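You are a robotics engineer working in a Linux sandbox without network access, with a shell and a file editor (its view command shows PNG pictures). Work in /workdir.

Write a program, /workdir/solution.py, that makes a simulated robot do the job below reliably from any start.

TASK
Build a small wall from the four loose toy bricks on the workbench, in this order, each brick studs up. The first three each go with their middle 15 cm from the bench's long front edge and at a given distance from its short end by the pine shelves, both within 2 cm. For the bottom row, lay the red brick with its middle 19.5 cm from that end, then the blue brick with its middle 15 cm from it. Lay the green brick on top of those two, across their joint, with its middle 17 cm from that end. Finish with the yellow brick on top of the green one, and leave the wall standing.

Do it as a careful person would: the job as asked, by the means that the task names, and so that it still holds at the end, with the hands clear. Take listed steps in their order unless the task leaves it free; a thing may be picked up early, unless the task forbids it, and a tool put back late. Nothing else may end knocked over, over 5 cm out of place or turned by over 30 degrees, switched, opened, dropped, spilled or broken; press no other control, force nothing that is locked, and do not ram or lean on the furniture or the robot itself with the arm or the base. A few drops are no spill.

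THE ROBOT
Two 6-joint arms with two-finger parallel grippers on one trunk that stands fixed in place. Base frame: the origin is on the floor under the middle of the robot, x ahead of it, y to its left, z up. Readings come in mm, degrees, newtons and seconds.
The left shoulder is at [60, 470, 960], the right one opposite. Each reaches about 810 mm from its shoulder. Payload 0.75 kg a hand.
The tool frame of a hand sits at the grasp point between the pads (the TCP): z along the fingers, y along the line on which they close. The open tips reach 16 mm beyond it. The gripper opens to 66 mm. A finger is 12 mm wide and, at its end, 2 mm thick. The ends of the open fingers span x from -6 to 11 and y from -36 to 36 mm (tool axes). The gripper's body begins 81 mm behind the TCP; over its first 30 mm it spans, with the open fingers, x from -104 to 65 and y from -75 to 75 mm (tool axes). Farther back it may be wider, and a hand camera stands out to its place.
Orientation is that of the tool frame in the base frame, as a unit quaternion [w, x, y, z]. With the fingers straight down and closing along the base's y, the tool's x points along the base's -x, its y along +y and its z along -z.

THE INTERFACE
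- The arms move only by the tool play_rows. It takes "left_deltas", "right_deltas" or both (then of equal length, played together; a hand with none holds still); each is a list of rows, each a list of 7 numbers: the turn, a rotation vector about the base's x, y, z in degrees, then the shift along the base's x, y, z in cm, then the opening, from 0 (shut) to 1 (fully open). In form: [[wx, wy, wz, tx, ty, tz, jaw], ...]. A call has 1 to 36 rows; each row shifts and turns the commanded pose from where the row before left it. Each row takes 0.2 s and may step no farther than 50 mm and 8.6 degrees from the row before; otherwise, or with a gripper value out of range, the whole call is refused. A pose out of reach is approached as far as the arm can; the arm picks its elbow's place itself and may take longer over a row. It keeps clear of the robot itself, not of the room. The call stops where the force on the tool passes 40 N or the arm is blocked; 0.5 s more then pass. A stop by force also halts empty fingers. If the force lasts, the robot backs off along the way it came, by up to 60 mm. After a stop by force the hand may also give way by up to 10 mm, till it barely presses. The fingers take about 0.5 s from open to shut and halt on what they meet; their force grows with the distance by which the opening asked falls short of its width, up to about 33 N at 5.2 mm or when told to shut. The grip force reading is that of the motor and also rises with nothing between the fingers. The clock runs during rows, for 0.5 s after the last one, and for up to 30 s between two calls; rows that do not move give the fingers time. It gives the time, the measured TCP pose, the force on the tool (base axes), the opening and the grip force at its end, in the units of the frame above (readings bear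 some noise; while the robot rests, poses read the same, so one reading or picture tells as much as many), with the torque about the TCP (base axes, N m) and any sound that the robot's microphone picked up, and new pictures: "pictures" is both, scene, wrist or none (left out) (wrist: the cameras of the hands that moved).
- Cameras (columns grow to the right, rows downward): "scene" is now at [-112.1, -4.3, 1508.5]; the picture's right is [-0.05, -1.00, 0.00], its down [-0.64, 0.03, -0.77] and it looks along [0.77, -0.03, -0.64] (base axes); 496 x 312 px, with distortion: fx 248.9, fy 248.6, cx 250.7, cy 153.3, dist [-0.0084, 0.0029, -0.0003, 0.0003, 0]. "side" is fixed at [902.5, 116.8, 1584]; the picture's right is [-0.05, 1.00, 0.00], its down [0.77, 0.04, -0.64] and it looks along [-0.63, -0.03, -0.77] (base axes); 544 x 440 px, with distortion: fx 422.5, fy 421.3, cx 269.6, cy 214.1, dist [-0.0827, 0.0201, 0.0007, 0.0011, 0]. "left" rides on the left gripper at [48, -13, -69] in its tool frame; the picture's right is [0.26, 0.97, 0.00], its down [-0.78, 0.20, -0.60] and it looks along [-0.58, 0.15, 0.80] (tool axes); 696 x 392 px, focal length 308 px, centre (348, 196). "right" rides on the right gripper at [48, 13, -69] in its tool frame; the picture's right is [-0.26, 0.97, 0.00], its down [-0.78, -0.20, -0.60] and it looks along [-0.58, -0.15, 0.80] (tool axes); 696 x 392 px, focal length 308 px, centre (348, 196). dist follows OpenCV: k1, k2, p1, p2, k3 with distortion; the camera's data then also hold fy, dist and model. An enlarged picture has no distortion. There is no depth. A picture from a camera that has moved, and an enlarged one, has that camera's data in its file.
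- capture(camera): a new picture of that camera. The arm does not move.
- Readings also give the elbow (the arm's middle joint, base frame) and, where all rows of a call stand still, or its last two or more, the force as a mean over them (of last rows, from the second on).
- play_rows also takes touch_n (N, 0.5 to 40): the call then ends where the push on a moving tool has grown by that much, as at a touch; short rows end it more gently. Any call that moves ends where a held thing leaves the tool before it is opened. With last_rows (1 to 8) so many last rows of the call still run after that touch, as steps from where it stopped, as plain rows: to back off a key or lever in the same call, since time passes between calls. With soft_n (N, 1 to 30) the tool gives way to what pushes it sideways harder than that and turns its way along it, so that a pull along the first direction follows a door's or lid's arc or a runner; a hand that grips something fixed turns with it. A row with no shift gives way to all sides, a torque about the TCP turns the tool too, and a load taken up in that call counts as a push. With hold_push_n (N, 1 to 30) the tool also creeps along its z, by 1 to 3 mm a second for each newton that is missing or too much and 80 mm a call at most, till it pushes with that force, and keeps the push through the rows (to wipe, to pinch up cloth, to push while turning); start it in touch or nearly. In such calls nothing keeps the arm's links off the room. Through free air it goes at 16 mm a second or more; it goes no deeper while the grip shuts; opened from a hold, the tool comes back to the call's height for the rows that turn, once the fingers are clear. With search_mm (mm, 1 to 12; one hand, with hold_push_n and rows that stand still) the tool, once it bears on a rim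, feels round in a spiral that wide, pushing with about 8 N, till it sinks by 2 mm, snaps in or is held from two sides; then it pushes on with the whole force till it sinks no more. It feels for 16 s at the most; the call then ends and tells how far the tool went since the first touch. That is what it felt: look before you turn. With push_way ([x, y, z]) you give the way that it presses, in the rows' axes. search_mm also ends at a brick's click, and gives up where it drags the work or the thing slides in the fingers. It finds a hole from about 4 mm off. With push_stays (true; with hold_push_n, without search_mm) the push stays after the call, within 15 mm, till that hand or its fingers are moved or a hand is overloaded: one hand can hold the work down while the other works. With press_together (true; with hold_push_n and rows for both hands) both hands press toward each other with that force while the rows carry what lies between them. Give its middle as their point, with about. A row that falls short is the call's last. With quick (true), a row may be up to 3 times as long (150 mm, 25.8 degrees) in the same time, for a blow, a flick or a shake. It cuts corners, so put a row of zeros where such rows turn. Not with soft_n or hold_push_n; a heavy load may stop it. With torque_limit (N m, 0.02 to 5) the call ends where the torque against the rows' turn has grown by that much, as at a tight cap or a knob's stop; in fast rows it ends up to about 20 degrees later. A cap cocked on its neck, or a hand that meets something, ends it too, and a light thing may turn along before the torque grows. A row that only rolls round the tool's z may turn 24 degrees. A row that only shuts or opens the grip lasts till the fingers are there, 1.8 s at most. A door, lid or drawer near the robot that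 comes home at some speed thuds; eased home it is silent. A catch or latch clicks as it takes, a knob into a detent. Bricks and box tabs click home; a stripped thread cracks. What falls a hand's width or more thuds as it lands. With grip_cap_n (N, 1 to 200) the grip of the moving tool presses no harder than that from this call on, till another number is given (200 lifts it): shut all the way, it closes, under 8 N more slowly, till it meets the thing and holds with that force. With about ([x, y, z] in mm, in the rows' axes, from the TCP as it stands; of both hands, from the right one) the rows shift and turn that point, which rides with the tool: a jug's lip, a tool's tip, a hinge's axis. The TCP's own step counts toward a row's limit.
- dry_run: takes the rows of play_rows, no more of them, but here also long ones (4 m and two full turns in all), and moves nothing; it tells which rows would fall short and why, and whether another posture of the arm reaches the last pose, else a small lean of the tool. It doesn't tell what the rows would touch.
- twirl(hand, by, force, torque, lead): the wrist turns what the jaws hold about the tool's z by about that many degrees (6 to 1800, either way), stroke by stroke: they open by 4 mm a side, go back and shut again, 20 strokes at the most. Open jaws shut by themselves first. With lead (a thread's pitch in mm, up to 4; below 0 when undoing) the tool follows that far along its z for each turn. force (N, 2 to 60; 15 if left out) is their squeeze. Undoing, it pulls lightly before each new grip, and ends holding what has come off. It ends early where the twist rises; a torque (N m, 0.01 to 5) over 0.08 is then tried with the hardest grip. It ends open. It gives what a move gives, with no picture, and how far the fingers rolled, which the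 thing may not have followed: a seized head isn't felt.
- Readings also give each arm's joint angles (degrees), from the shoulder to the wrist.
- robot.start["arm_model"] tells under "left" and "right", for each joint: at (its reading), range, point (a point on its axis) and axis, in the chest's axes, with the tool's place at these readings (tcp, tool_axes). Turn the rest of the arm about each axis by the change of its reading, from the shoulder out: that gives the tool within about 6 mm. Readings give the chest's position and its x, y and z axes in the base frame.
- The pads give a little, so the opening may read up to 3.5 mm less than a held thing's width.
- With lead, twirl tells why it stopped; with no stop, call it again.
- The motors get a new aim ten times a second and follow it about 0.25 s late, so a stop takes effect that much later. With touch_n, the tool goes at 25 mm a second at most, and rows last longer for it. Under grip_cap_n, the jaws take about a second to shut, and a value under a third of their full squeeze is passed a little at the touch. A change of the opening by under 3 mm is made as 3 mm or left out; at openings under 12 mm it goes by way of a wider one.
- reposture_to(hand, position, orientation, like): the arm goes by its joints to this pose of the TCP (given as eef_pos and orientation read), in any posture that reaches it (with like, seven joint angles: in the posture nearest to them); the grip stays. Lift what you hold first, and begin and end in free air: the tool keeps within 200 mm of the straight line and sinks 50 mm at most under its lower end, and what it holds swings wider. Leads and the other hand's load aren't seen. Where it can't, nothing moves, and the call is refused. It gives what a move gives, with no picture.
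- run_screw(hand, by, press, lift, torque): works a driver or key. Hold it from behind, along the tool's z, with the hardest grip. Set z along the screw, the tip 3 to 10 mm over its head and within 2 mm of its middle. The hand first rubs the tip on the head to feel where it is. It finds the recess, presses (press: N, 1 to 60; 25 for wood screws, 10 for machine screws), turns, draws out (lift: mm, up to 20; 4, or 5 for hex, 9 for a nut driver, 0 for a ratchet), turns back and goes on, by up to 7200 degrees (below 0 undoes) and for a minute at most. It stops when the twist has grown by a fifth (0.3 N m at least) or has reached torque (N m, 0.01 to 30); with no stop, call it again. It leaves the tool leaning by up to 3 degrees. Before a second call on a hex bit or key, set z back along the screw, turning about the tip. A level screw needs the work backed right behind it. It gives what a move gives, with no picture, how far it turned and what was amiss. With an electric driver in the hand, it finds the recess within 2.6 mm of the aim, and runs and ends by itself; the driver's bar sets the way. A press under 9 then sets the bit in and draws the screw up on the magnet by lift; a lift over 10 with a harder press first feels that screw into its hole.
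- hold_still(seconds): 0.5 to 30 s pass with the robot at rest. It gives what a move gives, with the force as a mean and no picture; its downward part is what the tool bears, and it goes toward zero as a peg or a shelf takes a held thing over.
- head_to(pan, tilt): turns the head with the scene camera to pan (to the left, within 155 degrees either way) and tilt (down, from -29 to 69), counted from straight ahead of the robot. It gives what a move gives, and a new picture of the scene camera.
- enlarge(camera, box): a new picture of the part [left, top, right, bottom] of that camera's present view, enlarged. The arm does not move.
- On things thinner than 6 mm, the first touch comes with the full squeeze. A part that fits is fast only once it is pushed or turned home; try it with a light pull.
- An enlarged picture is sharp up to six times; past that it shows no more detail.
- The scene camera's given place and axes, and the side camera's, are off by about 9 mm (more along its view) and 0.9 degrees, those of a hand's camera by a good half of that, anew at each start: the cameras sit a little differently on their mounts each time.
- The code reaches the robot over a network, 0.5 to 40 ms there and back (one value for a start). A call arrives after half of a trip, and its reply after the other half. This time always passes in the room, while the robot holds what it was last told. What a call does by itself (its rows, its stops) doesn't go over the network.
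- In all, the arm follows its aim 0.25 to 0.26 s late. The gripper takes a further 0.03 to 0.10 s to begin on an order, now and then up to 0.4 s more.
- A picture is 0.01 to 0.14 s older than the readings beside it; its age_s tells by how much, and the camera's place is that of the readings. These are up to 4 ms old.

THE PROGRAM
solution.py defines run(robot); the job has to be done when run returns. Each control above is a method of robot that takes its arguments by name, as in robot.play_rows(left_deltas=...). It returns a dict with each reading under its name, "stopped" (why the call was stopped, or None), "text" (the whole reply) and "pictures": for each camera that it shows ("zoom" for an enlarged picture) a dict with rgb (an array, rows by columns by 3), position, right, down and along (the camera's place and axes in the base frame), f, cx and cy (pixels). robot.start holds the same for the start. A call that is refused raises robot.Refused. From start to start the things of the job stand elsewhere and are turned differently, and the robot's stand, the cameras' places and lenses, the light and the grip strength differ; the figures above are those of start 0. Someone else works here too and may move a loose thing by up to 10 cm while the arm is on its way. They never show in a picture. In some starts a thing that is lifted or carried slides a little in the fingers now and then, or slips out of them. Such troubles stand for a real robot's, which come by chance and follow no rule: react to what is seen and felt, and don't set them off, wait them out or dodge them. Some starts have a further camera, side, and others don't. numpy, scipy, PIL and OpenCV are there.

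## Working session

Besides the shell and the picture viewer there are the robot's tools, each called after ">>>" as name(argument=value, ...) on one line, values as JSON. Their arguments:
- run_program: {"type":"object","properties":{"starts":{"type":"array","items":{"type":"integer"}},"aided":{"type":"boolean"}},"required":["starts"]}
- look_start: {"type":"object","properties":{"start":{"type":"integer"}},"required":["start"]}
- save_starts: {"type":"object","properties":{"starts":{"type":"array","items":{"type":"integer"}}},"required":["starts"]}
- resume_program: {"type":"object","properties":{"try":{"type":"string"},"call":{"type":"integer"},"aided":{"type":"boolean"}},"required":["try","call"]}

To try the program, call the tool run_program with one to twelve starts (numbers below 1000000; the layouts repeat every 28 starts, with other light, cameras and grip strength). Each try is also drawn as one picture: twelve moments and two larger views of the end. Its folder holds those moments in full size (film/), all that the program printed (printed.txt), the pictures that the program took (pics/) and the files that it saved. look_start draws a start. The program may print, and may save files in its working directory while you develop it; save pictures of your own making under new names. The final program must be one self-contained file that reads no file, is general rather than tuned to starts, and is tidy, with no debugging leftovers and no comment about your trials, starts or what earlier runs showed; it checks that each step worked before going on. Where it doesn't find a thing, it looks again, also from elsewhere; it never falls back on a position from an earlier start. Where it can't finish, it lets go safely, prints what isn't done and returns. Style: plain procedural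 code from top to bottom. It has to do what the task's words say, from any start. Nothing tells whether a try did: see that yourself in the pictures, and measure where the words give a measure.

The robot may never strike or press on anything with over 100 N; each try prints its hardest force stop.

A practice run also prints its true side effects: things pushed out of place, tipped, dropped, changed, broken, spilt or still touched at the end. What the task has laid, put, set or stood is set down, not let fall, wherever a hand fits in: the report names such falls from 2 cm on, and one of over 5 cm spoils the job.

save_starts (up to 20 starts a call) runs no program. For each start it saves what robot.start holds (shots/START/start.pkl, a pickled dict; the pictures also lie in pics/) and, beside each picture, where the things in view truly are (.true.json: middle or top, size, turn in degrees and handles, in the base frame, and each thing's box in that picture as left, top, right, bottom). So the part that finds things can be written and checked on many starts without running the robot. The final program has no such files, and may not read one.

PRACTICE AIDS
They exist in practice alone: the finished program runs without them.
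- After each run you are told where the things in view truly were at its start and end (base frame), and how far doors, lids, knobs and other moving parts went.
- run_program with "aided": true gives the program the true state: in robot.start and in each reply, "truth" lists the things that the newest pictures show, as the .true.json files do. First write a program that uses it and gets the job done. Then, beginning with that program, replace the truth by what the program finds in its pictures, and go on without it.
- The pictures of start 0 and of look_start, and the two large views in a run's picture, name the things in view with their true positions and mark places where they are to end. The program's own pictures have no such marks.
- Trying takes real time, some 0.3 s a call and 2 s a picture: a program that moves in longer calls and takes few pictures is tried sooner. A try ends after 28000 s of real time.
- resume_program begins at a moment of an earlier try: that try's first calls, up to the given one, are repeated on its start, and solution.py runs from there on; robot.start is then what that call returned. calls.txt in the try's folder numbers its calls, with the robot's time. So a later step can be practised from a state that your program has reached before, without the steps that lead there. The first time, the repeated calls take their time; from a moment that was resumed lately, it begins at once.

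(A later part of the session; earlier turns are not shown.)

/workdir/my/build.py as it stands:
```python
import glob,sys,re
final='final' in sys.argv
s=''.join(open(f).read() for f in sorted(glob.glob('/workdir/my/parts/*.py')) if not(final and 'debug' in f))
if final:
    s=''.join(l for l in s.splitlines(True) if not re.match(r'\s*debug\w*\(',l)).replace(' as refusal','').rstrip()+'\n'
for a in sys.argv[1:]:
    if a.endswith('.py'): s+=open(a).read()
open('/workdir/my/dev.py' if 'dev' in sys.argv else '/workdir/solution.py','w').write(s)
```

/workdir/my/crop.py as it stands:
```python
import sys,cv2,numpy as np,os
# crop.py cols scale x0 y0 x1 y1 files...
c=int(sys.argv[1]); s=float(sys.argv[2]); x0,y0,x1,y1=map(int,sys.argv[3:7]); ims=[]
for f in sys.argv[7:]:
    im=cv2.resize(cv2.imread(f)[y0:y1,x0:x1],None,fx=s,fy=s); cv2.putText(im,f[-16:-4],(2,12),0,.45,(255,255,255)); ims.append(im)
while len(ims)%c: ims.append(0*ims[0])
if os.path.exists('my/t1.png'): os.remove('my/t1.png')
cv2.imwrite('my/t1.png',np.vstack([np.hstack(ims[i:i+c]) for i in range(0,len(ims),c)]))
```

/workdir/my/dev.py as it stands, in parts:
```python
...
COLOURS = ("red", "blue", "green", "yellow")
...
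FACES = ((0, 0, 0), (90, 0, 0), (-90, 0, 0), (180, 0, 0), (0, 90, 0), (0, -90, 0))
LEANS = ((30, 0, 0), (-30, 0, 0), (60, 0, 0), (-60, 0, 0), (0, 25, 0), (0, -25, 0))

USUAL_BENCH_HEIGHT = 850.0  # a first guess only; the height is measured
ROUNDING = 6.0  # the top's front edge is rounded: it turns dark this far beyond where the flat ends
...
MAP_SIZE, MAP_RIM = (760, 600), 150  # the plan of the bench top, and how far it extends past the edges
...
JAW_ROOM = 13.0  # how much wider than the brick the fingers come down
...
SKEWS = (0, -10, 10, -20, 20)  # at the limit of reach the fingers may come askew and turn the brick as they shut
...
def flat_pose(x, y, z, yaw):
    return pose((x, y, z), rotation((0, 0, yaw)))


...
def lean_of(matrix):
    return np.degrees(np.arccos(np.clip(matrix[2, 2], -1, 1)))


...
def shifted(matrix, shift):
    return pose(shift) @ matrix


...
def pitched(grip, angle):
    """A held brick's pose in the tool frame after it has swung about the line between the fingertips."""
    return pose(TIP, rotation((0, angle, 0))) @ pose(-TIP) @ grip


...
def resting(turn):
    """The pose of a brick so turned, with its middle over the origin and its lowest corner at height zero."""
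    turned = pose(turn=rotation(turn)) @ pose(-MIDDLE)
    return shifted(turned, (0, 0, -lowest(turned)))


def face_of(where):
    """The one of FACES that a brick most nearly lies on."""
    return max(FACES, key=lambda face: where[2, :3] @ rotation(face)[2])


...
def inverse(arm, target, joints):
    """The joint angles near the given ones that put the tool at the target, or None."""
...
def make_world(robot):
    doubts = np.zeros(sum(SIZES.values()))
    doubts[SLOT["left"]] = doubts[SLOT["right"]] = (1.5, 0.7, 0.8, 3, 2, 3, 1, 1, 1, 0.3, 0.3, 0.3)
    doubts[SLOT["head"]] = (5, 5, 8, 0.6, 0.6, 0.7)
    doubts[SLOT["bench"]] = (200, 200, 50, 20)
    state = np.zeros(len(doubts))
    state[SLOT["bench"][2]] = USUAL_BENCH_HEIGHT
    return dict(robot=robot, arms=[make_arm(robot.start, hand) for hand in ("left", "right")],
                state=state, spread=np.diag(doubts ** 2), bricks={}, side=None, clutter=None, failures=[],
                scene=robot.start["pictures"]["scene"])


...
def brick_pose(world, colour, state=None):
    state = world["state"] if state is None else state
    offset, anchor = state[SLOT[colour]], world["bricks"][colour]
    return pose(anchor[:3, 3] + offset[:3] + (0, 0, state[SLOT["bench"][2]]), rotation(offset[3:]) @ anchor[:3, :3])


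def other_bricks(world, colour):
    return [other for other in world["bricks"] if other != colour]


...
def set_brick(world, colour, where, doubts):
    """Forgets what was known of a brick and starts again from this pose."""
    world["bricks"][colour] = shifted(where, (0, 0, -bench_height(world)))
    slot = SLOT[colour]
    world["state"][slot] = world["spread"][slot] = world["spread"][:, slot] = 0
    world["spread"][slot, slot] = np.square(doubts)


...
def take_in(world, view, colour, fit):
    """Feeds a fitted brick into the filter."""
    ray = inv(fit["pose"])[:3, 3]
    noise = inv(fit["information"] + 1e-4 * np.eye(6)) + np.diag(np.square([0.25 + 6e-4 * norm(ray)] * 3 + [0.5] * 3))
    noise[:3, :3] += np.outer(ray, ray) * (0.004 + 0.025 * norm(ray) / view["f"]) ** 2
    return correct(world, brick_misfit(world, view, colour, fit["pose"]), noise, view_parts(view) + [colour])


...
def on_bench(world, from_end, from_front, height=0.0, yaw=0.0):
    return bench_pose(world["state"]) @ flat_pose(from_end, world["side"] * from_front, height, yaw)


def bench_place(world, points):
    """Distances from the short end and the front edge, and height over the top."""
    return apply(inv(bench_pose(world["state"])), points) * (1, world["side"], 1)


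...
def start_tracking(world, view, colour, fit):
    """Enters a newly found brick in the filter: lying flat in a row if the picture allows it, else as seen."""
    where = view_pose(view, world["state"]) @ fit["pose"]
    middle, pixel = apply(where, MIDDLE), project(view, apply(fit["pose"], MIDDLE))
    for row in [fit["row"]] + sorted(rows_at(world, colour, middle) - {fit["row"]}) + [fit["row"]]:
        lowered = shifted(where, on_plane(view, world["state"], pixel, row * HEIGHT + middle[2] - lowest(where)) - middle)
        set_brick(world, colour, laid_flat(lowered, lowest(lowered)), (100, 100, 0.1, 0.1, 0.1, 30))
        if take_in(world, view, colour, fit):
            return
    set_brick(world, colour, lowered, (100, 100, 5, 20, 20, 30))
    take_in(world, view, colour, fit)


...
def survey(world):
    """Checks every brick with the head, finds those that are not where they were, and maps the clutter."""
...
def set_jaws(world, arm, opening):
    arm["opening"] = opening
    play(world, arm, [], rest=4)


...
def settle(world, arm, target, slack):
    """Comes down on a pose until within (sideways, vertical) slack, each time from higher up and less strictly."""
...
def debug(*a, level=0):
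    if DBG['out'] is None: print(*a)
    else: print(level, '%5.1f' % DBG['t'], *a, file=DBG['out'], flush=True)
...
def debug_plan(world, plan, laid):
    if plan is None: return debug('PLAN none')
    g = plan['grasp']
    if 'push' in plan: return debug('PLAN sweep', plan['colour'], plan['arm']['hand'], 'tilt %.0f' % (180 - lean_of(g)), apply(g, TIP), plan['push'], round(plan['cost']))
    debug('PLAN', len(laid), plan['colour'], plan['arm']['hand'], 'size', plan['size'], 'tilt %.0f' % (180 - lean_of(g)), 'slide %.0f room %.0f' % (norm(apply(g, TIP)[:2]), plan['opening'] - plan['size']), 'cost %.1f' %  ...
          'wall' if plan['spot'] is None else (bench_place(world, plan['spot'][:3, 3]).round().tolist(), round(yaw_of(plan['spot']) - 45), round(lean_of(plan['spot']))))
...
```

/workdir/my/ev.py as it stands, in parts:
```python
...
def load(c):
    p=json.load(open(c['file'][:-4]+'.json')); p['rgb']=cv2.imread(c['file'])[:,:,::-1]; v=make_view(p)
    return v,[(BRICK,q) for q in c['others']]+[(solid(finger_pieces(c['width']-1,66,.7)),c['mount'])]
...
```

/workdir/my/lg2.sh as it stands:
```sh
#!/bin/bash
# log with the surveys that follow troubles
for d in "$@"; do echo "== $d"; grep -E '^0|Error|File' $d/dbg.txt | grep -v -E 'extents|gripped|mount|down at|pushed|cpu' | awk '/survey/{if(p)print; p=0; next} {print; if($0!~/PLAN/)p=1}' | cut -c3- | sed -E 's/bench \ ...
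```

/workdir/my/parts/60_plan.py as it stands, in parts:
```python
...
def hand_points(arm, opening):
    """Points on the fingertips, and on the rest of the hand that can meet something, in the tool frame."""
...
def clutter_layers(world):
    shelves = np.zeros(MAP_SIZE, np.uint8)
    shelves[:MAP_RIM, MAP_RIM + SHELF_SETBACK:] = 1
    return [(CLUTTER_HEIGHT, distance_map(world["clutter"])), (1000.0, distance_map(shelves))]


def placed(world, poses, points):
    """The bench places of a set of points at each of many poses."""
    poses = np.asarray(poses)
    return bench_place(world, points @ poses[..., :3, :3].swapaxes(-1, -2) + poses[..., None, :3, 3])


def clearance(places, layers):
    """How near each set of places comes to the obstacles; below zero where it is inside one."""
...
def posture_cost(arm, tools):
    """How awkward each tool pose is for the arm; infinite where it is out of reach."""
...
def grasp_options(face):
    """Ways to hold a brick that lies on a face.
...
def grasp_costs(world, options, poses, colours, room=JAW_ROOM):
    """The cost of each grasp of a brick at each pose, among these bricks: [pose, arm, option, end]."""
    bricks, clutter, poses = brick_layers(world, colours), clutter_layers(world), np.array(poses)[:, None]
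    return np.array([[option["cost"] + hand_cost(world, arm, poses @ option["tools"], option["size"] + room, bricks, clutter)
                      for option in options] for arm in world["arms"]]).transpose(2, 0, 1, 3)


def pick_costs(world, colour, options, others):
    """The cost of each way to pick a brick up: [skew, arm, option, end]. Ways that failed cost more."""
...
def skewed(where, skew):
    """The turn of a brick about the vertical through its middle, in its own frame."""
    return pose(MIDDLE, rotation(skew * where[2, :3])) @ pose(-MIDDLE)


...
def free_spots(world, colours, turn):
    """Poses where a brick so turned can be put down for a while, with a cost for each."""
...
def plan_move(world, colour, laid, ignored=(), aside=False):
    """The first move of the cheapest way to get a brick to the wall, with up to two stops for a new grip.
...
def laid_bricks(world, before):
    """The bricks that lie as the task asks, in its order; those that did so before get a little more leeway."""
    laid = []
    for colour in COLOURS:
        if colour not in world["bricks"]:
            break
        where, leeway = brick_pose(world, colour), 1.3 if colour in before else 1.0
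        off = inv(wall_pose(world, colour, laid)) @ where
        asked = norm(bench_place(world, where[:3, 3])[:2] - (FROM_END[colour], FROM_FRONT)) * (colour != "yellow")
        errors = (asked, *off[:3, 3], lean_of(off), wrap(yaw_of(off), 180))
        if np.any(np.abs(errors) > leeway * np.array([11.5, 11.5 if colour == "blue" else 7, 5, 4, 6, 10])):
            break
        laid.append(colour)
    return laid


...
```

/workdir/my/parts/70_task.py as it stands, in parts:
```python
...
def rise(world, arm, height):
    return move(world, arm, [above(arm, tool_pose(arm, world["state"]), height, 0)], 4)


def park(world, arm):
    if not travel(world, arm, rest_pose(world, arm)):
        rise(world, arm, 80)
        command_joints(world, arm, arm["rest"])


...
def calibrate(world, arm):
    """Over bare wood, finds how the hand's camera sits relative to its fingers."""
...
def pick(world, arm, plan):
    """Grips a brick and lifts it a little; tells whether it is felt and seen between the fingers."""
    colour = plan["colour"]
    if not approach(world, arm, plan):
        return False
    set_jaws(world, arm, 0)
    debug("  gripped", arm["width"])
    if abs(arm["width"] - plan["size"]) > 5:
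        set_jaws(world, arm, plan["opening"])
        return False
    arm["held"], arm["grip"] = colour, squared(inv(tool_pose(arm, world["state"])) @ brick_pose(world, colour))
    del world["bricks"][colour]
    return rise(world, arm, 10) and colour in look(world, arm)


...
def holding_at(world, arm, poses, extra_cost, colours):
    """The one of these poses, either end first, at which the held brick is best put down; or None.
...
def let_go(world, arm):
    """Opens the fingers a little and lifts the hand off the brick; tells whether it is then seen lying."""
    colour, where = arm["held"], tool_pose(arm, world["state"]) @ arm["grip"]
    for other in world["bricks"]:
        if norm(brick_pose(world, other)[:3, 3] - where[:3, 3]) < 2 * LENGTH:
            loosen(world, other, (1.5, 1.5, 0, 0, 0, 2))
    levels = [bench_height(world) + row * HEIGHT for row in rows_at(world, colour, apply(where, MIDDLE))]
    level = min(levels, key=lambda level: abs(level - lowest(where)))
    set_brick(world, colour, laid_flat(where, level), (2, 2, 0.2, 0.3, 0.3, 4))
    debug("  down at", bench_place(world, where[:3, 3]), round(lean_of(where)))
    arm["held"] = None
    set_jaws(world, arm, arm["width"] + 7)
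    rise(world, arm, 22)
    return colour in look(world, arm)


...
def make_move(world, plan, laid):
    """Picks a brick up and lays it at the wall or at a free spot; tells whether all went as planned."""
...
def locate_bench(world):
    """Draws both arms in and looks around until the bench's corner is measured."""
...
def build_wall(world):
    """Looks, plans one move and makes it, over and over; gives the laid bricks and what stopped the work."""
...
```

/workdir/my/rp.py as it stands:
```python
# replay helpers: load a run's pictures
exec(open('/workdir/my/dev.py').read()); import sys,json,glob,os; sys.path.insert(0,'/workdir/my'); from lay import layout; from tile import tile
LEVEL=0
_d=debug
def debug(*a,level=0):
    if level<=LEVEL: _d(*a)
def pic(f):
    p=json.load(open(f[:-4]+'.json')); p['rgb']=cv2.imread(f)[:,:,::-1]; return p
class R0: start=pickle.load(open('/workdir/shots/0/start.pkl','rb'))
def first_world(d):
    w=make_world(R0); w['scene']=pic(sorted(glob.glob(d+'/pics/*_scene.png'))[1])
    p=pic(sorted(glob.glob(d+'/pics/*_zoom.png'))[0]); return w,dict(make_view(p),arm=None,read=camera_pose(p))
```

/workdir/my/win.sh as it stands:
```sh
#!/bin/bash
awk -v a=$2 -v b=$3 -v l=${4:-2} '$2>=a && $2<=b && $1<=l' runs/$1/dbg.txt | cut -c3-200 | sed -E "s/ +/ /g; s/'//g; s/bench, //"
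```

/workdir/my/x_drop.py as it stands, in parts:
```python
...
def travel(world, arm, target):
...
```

```bash
cd /workdir && python3 - <<'E'
import sys; sys.path.insert(0,'my'); from ed import *
sub("""bricks={}, side=None, clutter=None, failures=[],
                scene=""","""bricks={}, set_down=set(), failures=[],
                side=None, clutter=None, scene=""")
sub("""    del world["bricks"][colour]
    return rise""","""    del world["bricks"][colour]
    world["set_down"].discard(colour)
    return rise""")
sub("""    arm["held"] = None
    set_jaws(world, arm, arm["width"] + 7)""","""    world["set_down"].add(colour)
    arm["held"] = None
    set_jaws(world, arm, arm["width"] + 7)""")
sub('''    """The bricks that lie as the task asks, in its order; those that did so before get a little more leeway."""
    laid = []
    for colour in COLOURS:
        if colour not in world["bricks"]:''','''    """The bricks that were set down and lie as the task asks, in its order; those that did before get more leeway."""
    laid = []
    for colour in COLOURS:
        if colour not in world["bricks"] or colour not in world["set_down"]:''')
sub("7, 5, 4, 6, 10])","7, 5, 4, 6, 7])")
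E
cat > my/x_tip.py <<'E'
def tip(world, colour, turns):
    survey(world); where = brick_pose(world, colour); others = other_bricks(world, colour); options = grasp_options(face_of(where))
    picks = pick_costs(world, colour, options, others); S = [free_spots(world, others, t) for t in turns]; spots, cost = (np.concatenate(x) for x in zip(*S))
    total = picks.min((0, 3))[..., None] + grasp_costs(world, options, spots, others) + cost[:, None, None, None]
    spot, arm, option, _ = np.unravel_index(np.argmin(total), total.shape); skew, end = divmod(np.argmin(picks[:, arm, option]), 2)
    plan = dict(cost=total.min(), colour=colour, arm=world["arms"][arm], spot=spots[spot], size=options[option]["size"], opening=options[option]["size"] + JAW_ROOM + abs(SKEWS[skew]) / 3, grasp=skewed(where, SKEWS[skew]) @ options[option]["tools"][end])
    debug_plan(world, plan, [])
    if not np.isfinite(plan['cost']): return
    if not plan['arm']['calibrated']: calibrate(world, plan['arm']); park(world, plan['arm'])
    debug('TIPPED', make_move(world, plan, [])); park(world, plan['arm'])
def real_run(robot):
    world = make_world(robot); locate_bench(world)
    side = [(a, 0, 0) for a in (70, 80, -70, -80)]
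    for colour, turns in (('red', side), ('red', [(a, 0, 0) for a in (150, -150, 165, -165)]), ('green', side), ('blue', [(0, a, 0) for a in (80, -80, 86, -86)])): tip(world, colour, turns)
    world['bricks'].clear(); debug('BUILD'); debug(build_wall(world))
E
python3 my/build.py my/x_tip.py
```

```text
(no output)
```

>>> run_program(starts=[7], aided=true)

```text
start 7: the program ran to its end; ended at 501 s after 282 calls; force stops 0; side effects: none; picture: runs/023_start7/film.png
truly, at the start (base frame, mm): building block middle [506.0, 260.0, 867.0], turned 39.0 degrees; building block middle [419.0, 39.0, 867.0], turned 45.0 degrees; building block middle [437.0, 205.0, 867.0], turned 109.0 degrees; building block middle [343.0, 118.0, 867.0], turned -54.0 degrees; wood screw middle [583.0, -95.0, 898.0], slid to 0.0 (shut 0.0, open 15.0); batten with a screw middle [583.0, -95.0, 877.0], turned -135.0 degrees; orange-banded battery pack middle [624.0, 12.0, 885.0], turned -135.0 degrees; cordless driver trigger middle [675.0, -64.0, 885.0], slid to -0.0 (shut 0.0, open 8.0); cordless driver chuck middle [659.0, -140.0, 885.0], turned to 0.0 degrees (shut 0.0, open 360.0); cordless driver middle [674.0, -58.0, 885.0], turned -135.0 degrees; white-banded battery pack middle [725.0, -216.0, 880.0], turned -135.0 degrees
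truly, at the end (base frame, mm): building block middle [545.0, 126.0, 867.0], turned 45.0 degrees; bare front strip of the workbench top [1131.0, 750.0, 860.0], turned -135.0 degrees; building block middle [515.0, 92.0, 867.0], turned 45.0 degrees; building block middle [530.0, 109.0, 881.0], turned 45.0 degrees; building block middle [531.0, 108.0, 895.0], turned -135.0 degrees; wood screw middle [583.0, -95.0, 898.0], slid to 0.0 (shut 0.0, open 15.0); batten with a screw middle [583.0, -95.0, 877.0], turned -135.0 degrees; building block middle [573.0, -568.0, 1091.0], turned -125.0 degrees; building block middle [544.0, -535.0, 811.0], turned -126.0 degrees; building block middle [456.0, -683.0, 1091.0], turned -124.0 degrees
truly, parts that move: wood screw slides from 0 (shut) to 15 (open) mm: 0 at the start, 0 to 0 on the way, 0 at the end; cordless driver trigger slides from 0 (shut) to 8 (open) mm: -0 at the start, -0 to -0 on the way, -0 at the end; cordless driver chuck turns from 0 (shut) to 360 (open) degrees: 0 at the start, 0 to 0 on the way, 0 at the end; bench drawer marked drivers slides from 0 (shut) to 464 (open) mm: 0 at the start, 0 to 0 on the way, 0 at the end; battery charger drain key slides from 0 (shut) to 3 (open) mm: -0 at the start, -0 to -0 on the way, -0 at the end
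```

```bash
cd /workdir && my/lg2.sh runs/023_* | head -70
```

```text
== runs/023_start7
 0 PLAN 0 red left size 40 tilt 30 cost 1 ([297, 70, 9], -90, 70)
 42 LAY: no pose True
 42 MOVE FAILED red 39.0
 55 TIPPED False
 60 survey 16 r [286 63 0 ] -0/0 b [ 43 123 0 ] -0/0 g [174 18 0 ] 64/0 y [45 13 0] 81/5
 60 PLAN 0 red left size 20 tilt 0 cost inf ([50, 66, 17], 0, 150)
 60 PLAN 0 green left size 40 tilt 30 cost 1 ([387, 95, 9], 90, 70)
106 TIPPED True
112 survey 33 r [287 63 0 ] -0/0 b [ 43 123 0 ] -0/0 g [383 96 10 ] -90/90 y [45 13 0] 81/6
112 PLAN 0 blue right size 20 tilt 35 cost 2 ([86, 223, 20], -30, 80)
171 TIPPED True
180 BUILD
180 survey 46 r [287 63 0 ] -0/0 b [ 80 220 20 ] 39/90 g [382 96 10 ] -89/90 y [44 13 0] 80/7
180 PLAN 0 red left size 40 tilt 20 cost 0 wall
225 PLAN 1 blue right size 20 tilt 40 slide 14 cost 3 ([80, 220, 0], -210, 0)
286 PLAN 1 blue left size 40 tilt 30 cost 1 wall
347 PLAN 2 green left size 40 tilt 40 slide 4 cost 3 ([320, 70, 0], 90, 0)
410 PLAN 2 green left size 40 tilt 20 cost 0 wall
457 PLAN 3 yellow left size 40 tilt 20 cost 0 wall
474 grip change [ 0 -1 0 -7 0 0] width 38.7
500 survey 122 r [194 151 0 ] 0/1 b [149 154 0 ] -1/0 g [172 153 14 ] -0/0 y [172 153 28 ] -0/0
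500 (['red', 'blue', 'green', 'yellow'], None)
```

```bash
cd /workdir && my/win.sh 023_start7 0 0 2 | grep -A3 'recognise yellow' | head -5; my/win.sh 023_start7 38 43 2 | grep -v -E 'green|blue|yellow' | cut -c1-100; python3 - <<'E'
import cv2
for n in (4,43,44): print(cv2.imread('/workdir/runs/023_start7/v%03d.jpg'%n).shape,end='')
E
python3 my/crop.py 3 2.5 180 110 320 210 runs/023_start7/v0{04,43,44}.jpg
```

```text
 0.0 fit recognise yellow (1.0, 65, 66)
 0.0 view 4
 0.0 surprise [head, yellow] 58.2 [ 1. 4.3 4.9 7.9 0.7 -0.1]
 0.0 surprise [head, yellow] 58.2 [ 1. 4.3 4.9 7.9 0.7 -0.1]
 38.5 settle [-0.3 0.9 -0.4 0.2 -0.2 0.1] [-12.6 5.1 2.7]
 38.5 fit sight red (1.0, 86, 112)
 38.5 surprise [left, red] 0.7 [ 0.2 0.1 -0. 0.5 0. 0.2]
 38.5 view 9 r[262.3 28.8] b[ 43.9 123.6] g[173.6 18.9] y[45. 13.7]
 38.5 pick 0 [-0.4 1. -0.2 0.2 0. 0.1]
 40.7 gripped 39.0
 42.2 fit held red (1.0, 69, 140)
 42.2 grip change [ 0.1 -0.8 0.4 0.4 0. 0.2] width 39.0
 42.2 view 10 b[ 43.9 123.6] g[173.6 18.9] y[45. 13.7]
 42.2 LAY: no pose True
 42.2 MOVE FAILED red 39.0
(312, 496, 3)(312, 496, 3)(312, 496, 3)
```

View /workdir/my/t1.png

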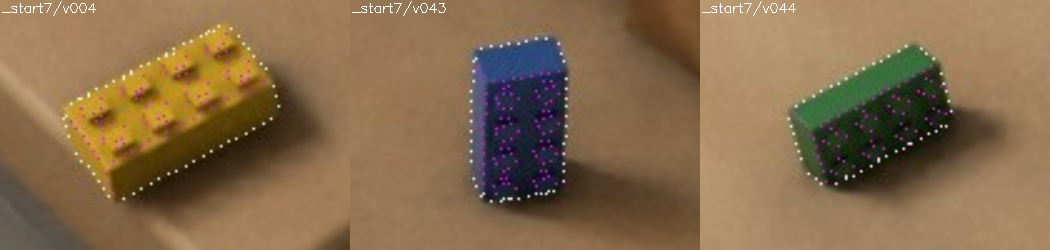

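```bash
cd /workdir && python3 - <<'E'
import sys; sys.path.insert(0,'my'); from ed import *
sub("""    noise = inv(fit["information"] + 1e-4 * np.eye(6)) + np.diag(np.square([0.25 + 6e-4 * norm(ray)] * 3 + [0.5] * 3))
""","""    bias = np.array([0.25, 0.25, 0.25, 0.3, 0.4, 0.5]) + np.array([0.6, 0.6, 0.6, 4.5, 1.5, 0]) * norm(ray) / 1000
    noise = inv(fit["information"] + 1e-4 * np.eye(6)) + np.diag(bias ** 2)
""")
sub("""    set_brick(world, colour, lowered, (100, 100, 5, 20, 20, 30))
    take_in(world, view, colour, fit)
""","""    if lean_of(where @ inv(resting(face_of(where)))) > LEAST_LEAN:
        set_brick(world, colour, lowered, (100, 100, 5, 20, 20, 30))
        take_in(world, view, colour, fit)
""")
sub("(0, 25, 0), (0, -25, 0))\n","(0, 25, 0), (0, -25, 0))\nLEAST_LEAN = 13.0  # a brick that rests on another leans more than this\n")
E
python3 my/build.py dev; cat > my/t.py <<'E'
exec(open('my/rp.py').read())
w=pickle.load(open('runs/023_start7/w016.pkl','rb')); w['clutter']=np.unpackbits(w['clutter']).reshape(MAP_SIZE); arm=w['arms'][0]
g=on_bench(w,290,70,0,-90)@resting((70,0,0))
for e in (0,180):
  for p in (0,-7,7,-14,14):
    t=g@flat_pose(0,0,0,e)@inv(pitched(arm['grip'],p)); pl=placed(w,t,np.vstack(hand_points(arm,45))); print(e,p,round(180-lean_of(t)),posture_cost(arm,t),clearance(pl,clutter_layers(w)).round(),pl[:,2].min().round(),inverse(arm,t,arm['rest']))
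E
python3 my/t.py
```

```text
0 0 39 0.748778170173634 126.0 7.0 [ 38.6  40.   73.1 -42.4  68.3 -80. ]
0 -7 46 1.435994832002172 125.0 3.0 [ 40.7  41.2  74.6 -50.2  69.3 -73.8]
0 7 32 0.354204851470636 126.0 8.0 [ 36.3  39.4  71.1 -34.5  68.2 -86.4]
0 -14 53 2.2608466779084337 124.0 -15.0 [ 42.6  42.9  75.6 -57.5  71.3 -68.1]
0 14 25 0.21841358736213823 125.0 8.0 [ 33.9  39.3  68.6 -26.5  69.1 -92.7]
180 0 101 inf 124.0 -68.0 [ 46.6  62.8  71.  -97.1  98.4 132.8]
180 -7 94 inf 124.0 -57.0 [ 47.   59.   72.9 -91.8  93.8 131.6]
180 7 108 inf 124.0 -91.0 [  46.    66.6   68.5 -102.5  102.9  133.4]
180 -14 87 inf 124.0 -46.0 [ 46.9  55.4  74.5 -86.6  89.2 129.6]
180 14 115 inf 124.0 -118.0 [  44.9   70.6   65.6 -108.1  107.3  133.2]
```

```bash
cd /workdir && cat >> my/t.py <<'E'
arm['width']=39
for yaw in (-90,90):
  for a in (70,-70):
    g=on_bench(w,290,70,0,yaw)@resting((a,0,0)); T=np.array([g@flat_pose(0,0,0,e)@inv(arm['grip']) for e in (0,180)])
    print(yaw,a,bench_place(w,g[:3,3]),holding_at(w,arm,[g],0,['blue','green','yellow']) is None,posture_cost(arm,T),[round(180-lean_of(t)) for t in T],placed(w,T,hand_points(arm,45)[1])[...,2].min(-1))
E
python3 my/t.py | tail -4; grep -n 'pitch' my/parts/70_task.py
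```

```text
-90 70 [296.6  70.    9.4] False [0.7 inf] [39, 101] [ 21.4 -67.6]
-90 -70 [283.4  70.    9.4] False [inf inf] [101, 39] [-67.6  21.4]
90 70 [283.4  70.    9.4] False [inf inf] [39, 101] [ 21.4 -67.6]
90 -70 [296.6  70.    9.4] False [inf 0.7] [101, 39] [-67.6  21.4]
190:    pitches = np.array([0, -7, 7, -14, 14])
191:    grips = np.array([pitched(arm["grip"], pitch) for pitch in pitches])
195:    costs += np.reshape(extra_cost, (-1, 1, 1)) + np.abs(pitches) / 3
198:    choice, end, pitch = np.unravel_index(np.argmin(costs), costs.shape)
199:    where = tools[choice, end, pitch] @ arm["grip"]
```

```bash
cd /workdir && python3 - <<'E'
s=open('my/x_tip.py').read(); s=s[:s.index('def real_run')]+'''
def lean_on(world, colour, other, off, yaw):
    survey(world); plan = plan_move(world, colour, [], aside=True); arm = plan['arm']
    if not arm['calibrated']: calibrate(world, arm); park(world, arm)
    if pick(world, arm, plan):
        g = brick_pose(world, other) @ flat_pose(*off, 16, yaw); where = holding_at(world, arm, [g], 0, [])
        travel(world, arm, shifted(where @ inv(arm['grip']), (0, 0, 8))); settle(world, arm, where @ inv(arm['grip']), (2, 2)); arm['held'] = None; set_jaws(world, arm, 66); rise(world, arm, 25)
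    park(world, arm)
def real_run(robot):
    world = make_world(robot); locate_bench(world); survey(world); calibrate(world, world['arms'][0]); park(world, world['arms'][0])
    side = [(a, 0, 0) for a in (70, 80, -70, -80)]
    for colour, turns in (('red', side), ('red', [(a, 0, 0) for a in (150, -150, 165, -165)])): tip(world, colour, turns)
    lean_on(world, 'blue', 'yellow', (0, 13), 0)
    world['bricks'].clear(); debug('BUILD'); debug(build_wall(world))
'''
open('my/x_tip.py','w').write(s)
E
python3 my/build.py my/x_tip.py
```

```text
(no output)
```

>>> run_program(starts=[3], aided=true)

```text
start 3: the program ran to its end; ended at 375 s after 222 calls; force stops 0; side effects: none; picture: runs/024_start3/film.png
truly, at the start (base frame, mm): building block middle [596.0, 131.0, 867.0], turned -28.0 degrees; building block middle [370.0, 60.0, 867.0], turned -17.0 degrees; building block middle [467.0, 240.0, 867.0], turned -123.0 degrees; building block middle [423.0, 127.0, 867.0], turned -94.0 degrees; wood screw middle [548.0, -131.0, 898.0], slid to 0.0 (shut 0.0, open 15.0); batten with a screw middle [548.0, -131.0, 877.0], turned -135.0 degrees; orange-banded battery pack middle [589.0, -23.0, 885.0], turned -135.0 degrees; cordless driver trigger middle [640.0, -100.0, 885.0], slid to -0.0 (shut 0.0, open 8.0); cordless driver chuck middle [624.0, -175.0, 885.0], turned to 0.0 degrees (shut 0.0, open 360.0); cordless driver middle [638.0, -94.0, 885.0], turned -135.0 degrees; white-banded battery pack middle [689.0, -251.0, 880.0], turned -135.0 degrees
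truly, at the end (base frame, mm): building block middle [508.0, 92.0, 867.0], turned 45.0 degrees; bare front strip of the workbench top [1096.0, 714.0, 860.0], turned -135.0 degrees; building block middle [481.0, 58.0, 867.0], turned 45.0 degrees; building block middle [495.0, 74.0, 881.0], turned -135.0 degrees; building block middle [496.0, 74.0, 895.0], turned -135.0 degrees; wood screw middle [548.0, -131.0, 898.0], slid to 0.0 (shut 0.0, open 15.0); batten with a screw middle [548.0, -131.0, 877.0], turned -135.0 degrees; cordless driver chuck middle [624.0, -175.0, 885.0], turned to 0.0 degrees (shut 0.0, open 360.0); building block middle [538.0, -603.0, 1091.0], turned -125.0 degrees; building block middle [545.0, -536.0, 811.0], turned -136.0 degrees; building block middle [611.0, -526.0, 1091.0], turned -145.0 degrees; building block middle [469.0, -608.0, 811.0], turned -142.0 degrees
truly, parts that move: wood screw slides from 0 (shut) to 15 (open) mm: 0 at the start, 0 to 0 on the way, 0 at the end; cordless driver trigger slides from 0 (shut) to 8 (open) mm: -0 at the start, -0 to -0 on the way, -0 at the end; cordless driver chuck turns from 0 (shut) to 360 (open) degrees: 0 at the start, 0 to 0 on the way, 0 at the end; battery charger drain key slides from 0 (shut) to 3 (open) mm: -0 at the start, -0 to -0 on the way, -0 at the end; bench drawer marked drivers slides from 0 (shut) to 464 (open) mm: 0 at the start, 0 to 0 on the way, 0 at the end
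```

```bash
cd /workdir && my/lg2.sh runs/024_* | head -60
```

```text
== runs/024_start3
 24 PLAN 0 red left size 40 tilt 50 room 20 cost 10 ([344, 73, 9], 120, 70)
 50 MOVE FAILED red 42.9
 70 TIPPED False
 77 survey 22 r [288 191 0 ] 41/0 b [73 74 0 ] -62/0 g [270 16 0 ] 12/0 y [159 64 0 ] 41/0
 77 PLAN 0 red left size 20 tilt 0 cost inf ([47, 122, 17], 121, 150)
117 BUILD
117 survey 36 r [289 191 0 ] 40/0 b [149 51 10 ] 41/90 g [271 15 0 ] 12/0 y [210 56 0 ] 41/0
117 PLAN 0 red left size 40 tilt 30 cost 0 wall
163 PLAN 1 blue left size 40 tilt 55 slide 3 cost 2 ([318, 95, 3], -89, 15)
224 PLAN 1 blue left size 40 tilt 20 cost 0 wall
282 PLAN 2 green left size 40 tilt 20 cost 0 wall
332 PLAN 3 yellow left size 40 tilt 20 cost 0 wall
374 (['red', 'blue', 'green', 'yellow'], None)
```

```bash
cd /workdir && python3 my/build.py && wc -l solution.py my/parts/* && cat my/build.py && cat my/parts/00_head.py my/parts/10_geom.py
```

```text
  1695 solution.py
    53 my/parts/00_head.py
   150 my/parts/10_geom.py
   226 my/parts/20_vision.py
   183 my/parts/30_state.py
   240 my/parts/40_survey.py
   165 my/parts/50_motion.py
   276 my/parts/60_plan.py
   345 my/parts/70_task.py
    57 my/parts/90_debug.py
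  3390 total
import glob,sys,re
final='final' in sys.argv
s=''.join(open(f).read() for f in sorted(glob.glob('/workdir/my/parts/*.py')) if not(final and 'debug' in f))
if final:
    s=''.join(l for l in s.splitlines(True) if not re.match(r'\s*debug\w*\(',l)).replace(' as refusal','').rstrip()+'\n'
for a in sys.argv[1:]:
    if a.endswith('.py'): s+=open(a).read()
open('/workdir/my/dev.py' if 'dev' in sys.argv else '/workdir/solution.py','w').write(s)
"""Builds a small wall from four toy bricks on the workbench.

The head camera finds the bench's corner, the bricks and the clutter. One Kalman filter holds
their places together with the errors of the head and of the arms' joints, and every picture
refines it. The main loop looks at what lies where, plans one move of one brick (to the wall,
out of the way, or to a spot where it can be gripped better), makes it, and looks again.
"""
import itertools

import cv2
import numpy as np
from numpy.linalg import inv, norm, solve
from scipy.spatial.transform import Rotation

# The task: order, distances from the bench's short end and front edge, and row of each brick.
COLOURS = ("red", "blue", "green", "yellow")
FROM_END = dict(red=195.0, blue=150.0, green=170.0, yellow=170.0)
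FROM_FRONT = 150.0
ROW = dict(red=0, blue=0, green=1, yellow=2)

# A brick's frame lies in the middle of its underside, x along it and z toward the studs.
LENGTH, WIDTH, HEIGHT, BODY, STUD, PITCH = 40.0, 20.0, 14.0, 11.9, 5.0, 10.0
MIDDLE = np.array([0, 0, HEIGHT / 2])
# Turns that put a brick on each of its faces, studs up first, and turns of a brick that leans on something.
FACES = ((0, 0, 0), (90, 0, 0), (-90, 0, 0), (180, 0, 0), (0, 90, 0), (0, -90, 0))
LEANS = ((30, 0, 0), (-30, 0, 0), (60, 0, 0), (-60, 0, 0), (0, 25, 0), (0, -25, 0))
LEAST_LEAN = 13.0  # a brick that rests on another leans more than this

USUAL_BENCH_HEIGHT = 850.0  # a first guess only; the height is measured
ROUNDING = 6.0  # the top's front edge is rounded: it turns dark this far beyond where the flat ends
CLUTTER_HEIGHT = 55.0
SHELF_SETBACK = 350  # past the short end, the hand stays nearer to the front than this, clear of the shelves
MAP_SIZE, MAP_RIM = (760, 600), 150  # the plan of the bench top, and how far it extends past the edges
TIP = np.array([4.0, 0.0, 14.0])  # the point between the fingertips, in the tool frame
FINGER_TAPER = 0.445  # the slope of a finger's outer face
HAND_SIGHT = 270.0  # from farther off, a hand's camera can't tell a brick from another thing of its colour
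FULL_OPENING = 66.0
JAW_ROOM = 13.0  # how much wider than the brick the fingers come down
SHUT_FINGER = 5.0  # how thick a finger is where it meets a brick's top edge
FINGER_ROOM = 8.0  # how much wider the joint is left while a finger is in it
SKEWS = (0, -10, 10, -20, 20)  # at the limit of reach the fingers may come askew and turn the brick as they shut
EXTRA_MOVE = 2.5  # what the planner counts for putting a brick down and gripping it anew
SWEEP = 32.0  # how far a finger sweeps to bring a brick nearer that can't be gripped
MOST_MOVES, MOST_FAILURES = 32, 12
SLOPE = 0.7  # the hand comes down moving outward by this share, so that no joint stops and sticks
# Where friction and weight leave each joint, relative to its command, after moving up or down.
JOINT_LAG = np.array([[-0.13, 0.4, -0.05, -0.12, -0.2, -0.17], [0.12, 2.9, 0.8, 0.12, 0.3, 0.17]])

# The filter's state: joint and tool errors of each arm, the head camera's error,
# the bench's corner (x, y, z, yaw), and each brick's offset from where it was last put or found.
SIZES = dict(left=12, right=12, head=6, bench=4, red=6, blue=6, green=6, yellow=6)
SLOT = dict(zip(SIZES, np.split(np.arange(sum(SIZES.values())), np.cumsum(list(SIZES.values())))))


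# ---------------------------------------------------------------- geometry
# Poses are 4 x 4 matrices, lengths are in mm and angles in degrees.

def rotation(vector):
    return cv2.Rodrigues(np.radians(np.asarray(vector, float)))[0]


def rotation_vector(matrix):
    return Rotation.from_matrix(matrix[:3, :3]).as_rotvec(degrees=True)


def pose(place=(0, 0, 0), turn=None):
    result = np.eye(4)
    result[:3, 3] = place
    if turn is not None:
        result[:3, :3] = turn
    return result


def flat_pose(x, y, z, yaw):
    return pose((x, y, z), rotation((0, 0, yaw)))


def bearing(vector):
    return np.degrees(np.arctan2(vector[1], vector[0]))


def yaw_of(matrix):
    return bearing(matrix[:, 0])


def lean_of(matrix):
    return np.degrees(np.arccos(np.clip(matrix[2, 2], -1, 1)))


def wrap(angle, period=360):
    return (angle + period / 2) % period - period / 2


def apply(matrix, points):
    return np.asarray(points, float) @ matrix[:3, :3].T + matrix[:3, 3]


def shifted(matrix, shift):
    return pose(shift) @ matrix


def nudged(matrix, change):
    """The pose after a shift and a turn (six numbers) in its own axes."""
    return matrix @ pose(change[:3], rotation(change[3:]))


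def difference(start, end):
    """The six numbers with which nudged() takes start to end."""
    step = inv(start) @ end
    return np.r_[step[:3, 3], rotation_vector(step)]


def ramp(value, low, high):
    return np.clip((value - low) / (high - low), 0, 1)


def box(low, high):
    return np.array(list(itertools.product(*zip(low, high))), float)


def solid(pieces):
    """Faces and edges of a body made of convex pieces whose 8 corners are ordered as in box()."""
    faces = [(0, 1, 3, 2), (4, 5, 7, 6), (0, 1, 5, 4), (2, 3, 7, 6), (0, 2, 6, 4), (1, 3, 7, 5)]
    corners = np.array(pieces, float)
    quads = corners[:, faces]
    normals = np.cross(quads[:, :, 2] - quads[:, :, 0], quads[:, :, 3] - quads[:, :, 1])
    normals /= norm(normals, axis=2, keepdims=True)
    normals *= np.sign(np.sum(normals * (quads.mean(2) - corners.mean(1, keepdims=True)), 2, keepdims=True))
    ends, sides = [], []
    for a, b in itertools.combinations(range(6), 2):
        shared = sorted(set(faces[a]) & set(faces[b]))
        if shared:
            ends.extend(corners[:, shared])
            sides.extend(normals[:, [a, b]])
    return dict(corners=corners, normals=normals, offsets=np.sum(normals * quads.mean(2), 2),
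                ends=np.array(ends), sides=np.array(sides))


def brick_solid():
    studs = [box((x - STUD / 2, y - STUD / 2, BODY), (x + STUD / 2, y + STUD / 2, HEIGHT))
             for x in PITCH * np.array([-1.5, -0.5, 0.5, 1.5]) for y in PITCH * np.array([-0.5, 0.5])]
    return solid([box((-LENGTH / 2, -WIDTH / 2, 0), (LENGTH / 2, WIDTH / 2, BODY))] + studs)


def is_hidden(points, eye, body):
    """Which points the body hides from the eye, all in the body's frame."""
    height = np.einsum("pfk,nk->npf", body["normals"], points) - body["offsets"] + 0.05
    slope = np.einsum("pfk,nk->npf", body["normals"], eye - points)
    crossing = -height / np.where(np.abs(slope) < 1e-9, 1e-9, slope)
    enters = np.where(slope < 0, crossing, 0).max(2).clip(0)
    leaves = np.where(slope < 0, 1, crossing).min(2).clip(max=1)
    return (enters < leaves).any(1)


def finger_pieces(opening, length, margin=0.0):
    """The last stretch of each wedge-shaped finger, in the tool frame."""
    return [[(x + dx * back, side * (opening / 2 + y + dy * back), TIP[2] - back)
             for x, dx in ((-1 - margin, -0.354), (9 + margin, 0.197))
             for y, dy in ((0, 0.095), (1.6 + margin, FINGER_TAPER))
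             for back in (length, -margin)] for side in (1, -1)]


def brick_points(step=6.0):
    """Points all over a brick's bounding box."""
    spans = ((-LENGTH / 2, LENGTH / 2), (-WIDTH / 2, WIDTH / 2), (0, HEIGHT))
    return np.array(list(itertools.product(*(np.linspace(a, b, int((b - a) / step) + 1) for a, b in spans))))


def pitched(grip, angle):
    """A held brick's pose in the tool frame after it has swung about the line between the fingertips."""
    return pose(TIP, rotation((0, angle, 0))) @ pose(-TIP) @ grip


def squared(grip):
    """A brick's pose in the tool frame once the shutting fingers have centred it and turned it flat against them."""
    across = grip[:3, np.argmax(np.abs(grip[1, :3]))]
    turn = rotation(np.degrees(np.arcsin(np.cross(across, (0, np.sign(across[1]), 0)))))
    return pose(apply(grip, MIDDLE) * (1, 0, 1), turn @ grip[:3, :3]) @ pose(-MIDDLE)


def lowest(where):
    return apply(where, brick_points(HEIGHT))[:, 2].min()


def resting(turn):
    """The pose of a brick so turned, with its middle over the origin and its lowest corner at height zero."""
    turned = pose(turn=rotation(turn)) @ pose(-MIDDLE)
    return shifted(turned, (0, 0, -lowest(turned)))


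def face_of(where):
    """The one of FACES that a brick most nearly lies on."""
    return max(FACES, key=lambda face: where[2, :3] @ rotation(face)[2])


def laid_flat(where, height):
    """The nearest pose in which a brick lies on a face at this height."""
    rest = resting(face_of(where))
    return flat_pose(*apply(where, MIDDLE)[:2], height, yaw_of(where @ inv(rest))) @ rest


BRICK = brick_solid()
```

```bash
cd /workdir && cat my/lg.sh my/lg2.sh my/win.sh my/ed.py; ls runs | tail -20
```

```text
#!/bin/bash
# short log: plans and troubles
for d in "$@"; do echo "== $d"; grep -E '^0|Error|File' $d/dbg.txt | grep -v -E 'survey|extents|gripped|mount|down at' | cut -c3-170 | sed -E 's/\.0( |,|\])/\1/g'; done
#!/bin/bash
# log with the surveys that follow troubles
for d in "$@"; do echo "== $d"; grep -E '^0|Error|File' $d/dbg.txt | grep -v -E 'extents|gripped|mount|down at|pushed|cpu' | awk '/survey/{if(p)print; p=0; next} {print; if($0!~/PLAN/)p=1}' | cut -c3- | sed -E 's/bench \[[^]]*\] //; s/([0-9])\.[0-9]?([] ,])/\1\2/g; s/ +/ /g; s/ slide 0//; s/ room 13//; s/-0([] ,])/0\1/g' | cut -c1-130; done
#!/bin/bash
awk -v a=$2 -v b=$3 -v l=${4:-2} '$2>=a && $2<=b && $1<=l' runs/$1/dbg.txt | cut -c3-200 | sed -E "s/ +/ /g; s/'//g; s/bench, //"
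import re,glob
def swap(name,new):
    """replace top-level def name by new text"""
    for f in sorted(glob.glob('/workdir/my/parts/*.py')):
        if 'debug' in f and name=='run': continue
        s=open(f).read()
        m=re.search(r'^def %s\(.*?(?=^\S|\Z)'%name,s,re.S|re.M)
        if m:
            tail='\n\n\n' if m.end()<len(s) else '\n\n'
            open(f,'w').write(s[:m.start()]+(new.strip('\n')+tail if new.strip() else '')+s[m.end():]); return
    raise SystemExit('no def '+name)
def sub(a,b):
    hits=[f for f in glob.glob('/workdir/my/parts/*.py') if a in open(f).read()]
    if len(hits)!=1 or open(hits[0]).read().count(a)!=1: raise SystemExit('bad match %r %s'%(a,hits))
    s=open(hits[0]).read(); open(hits[0],'w').write(s.replace(a,b))
018_start48
018_start54
019_start20
020_start42
021_start56
021_start57
021_start58
021_start59
021_start60
021_start61
021_start62
021_start63
021_start64
021_start65
022_start12
022_start13
022_start3
022_start7
023_start7
024_start3
```

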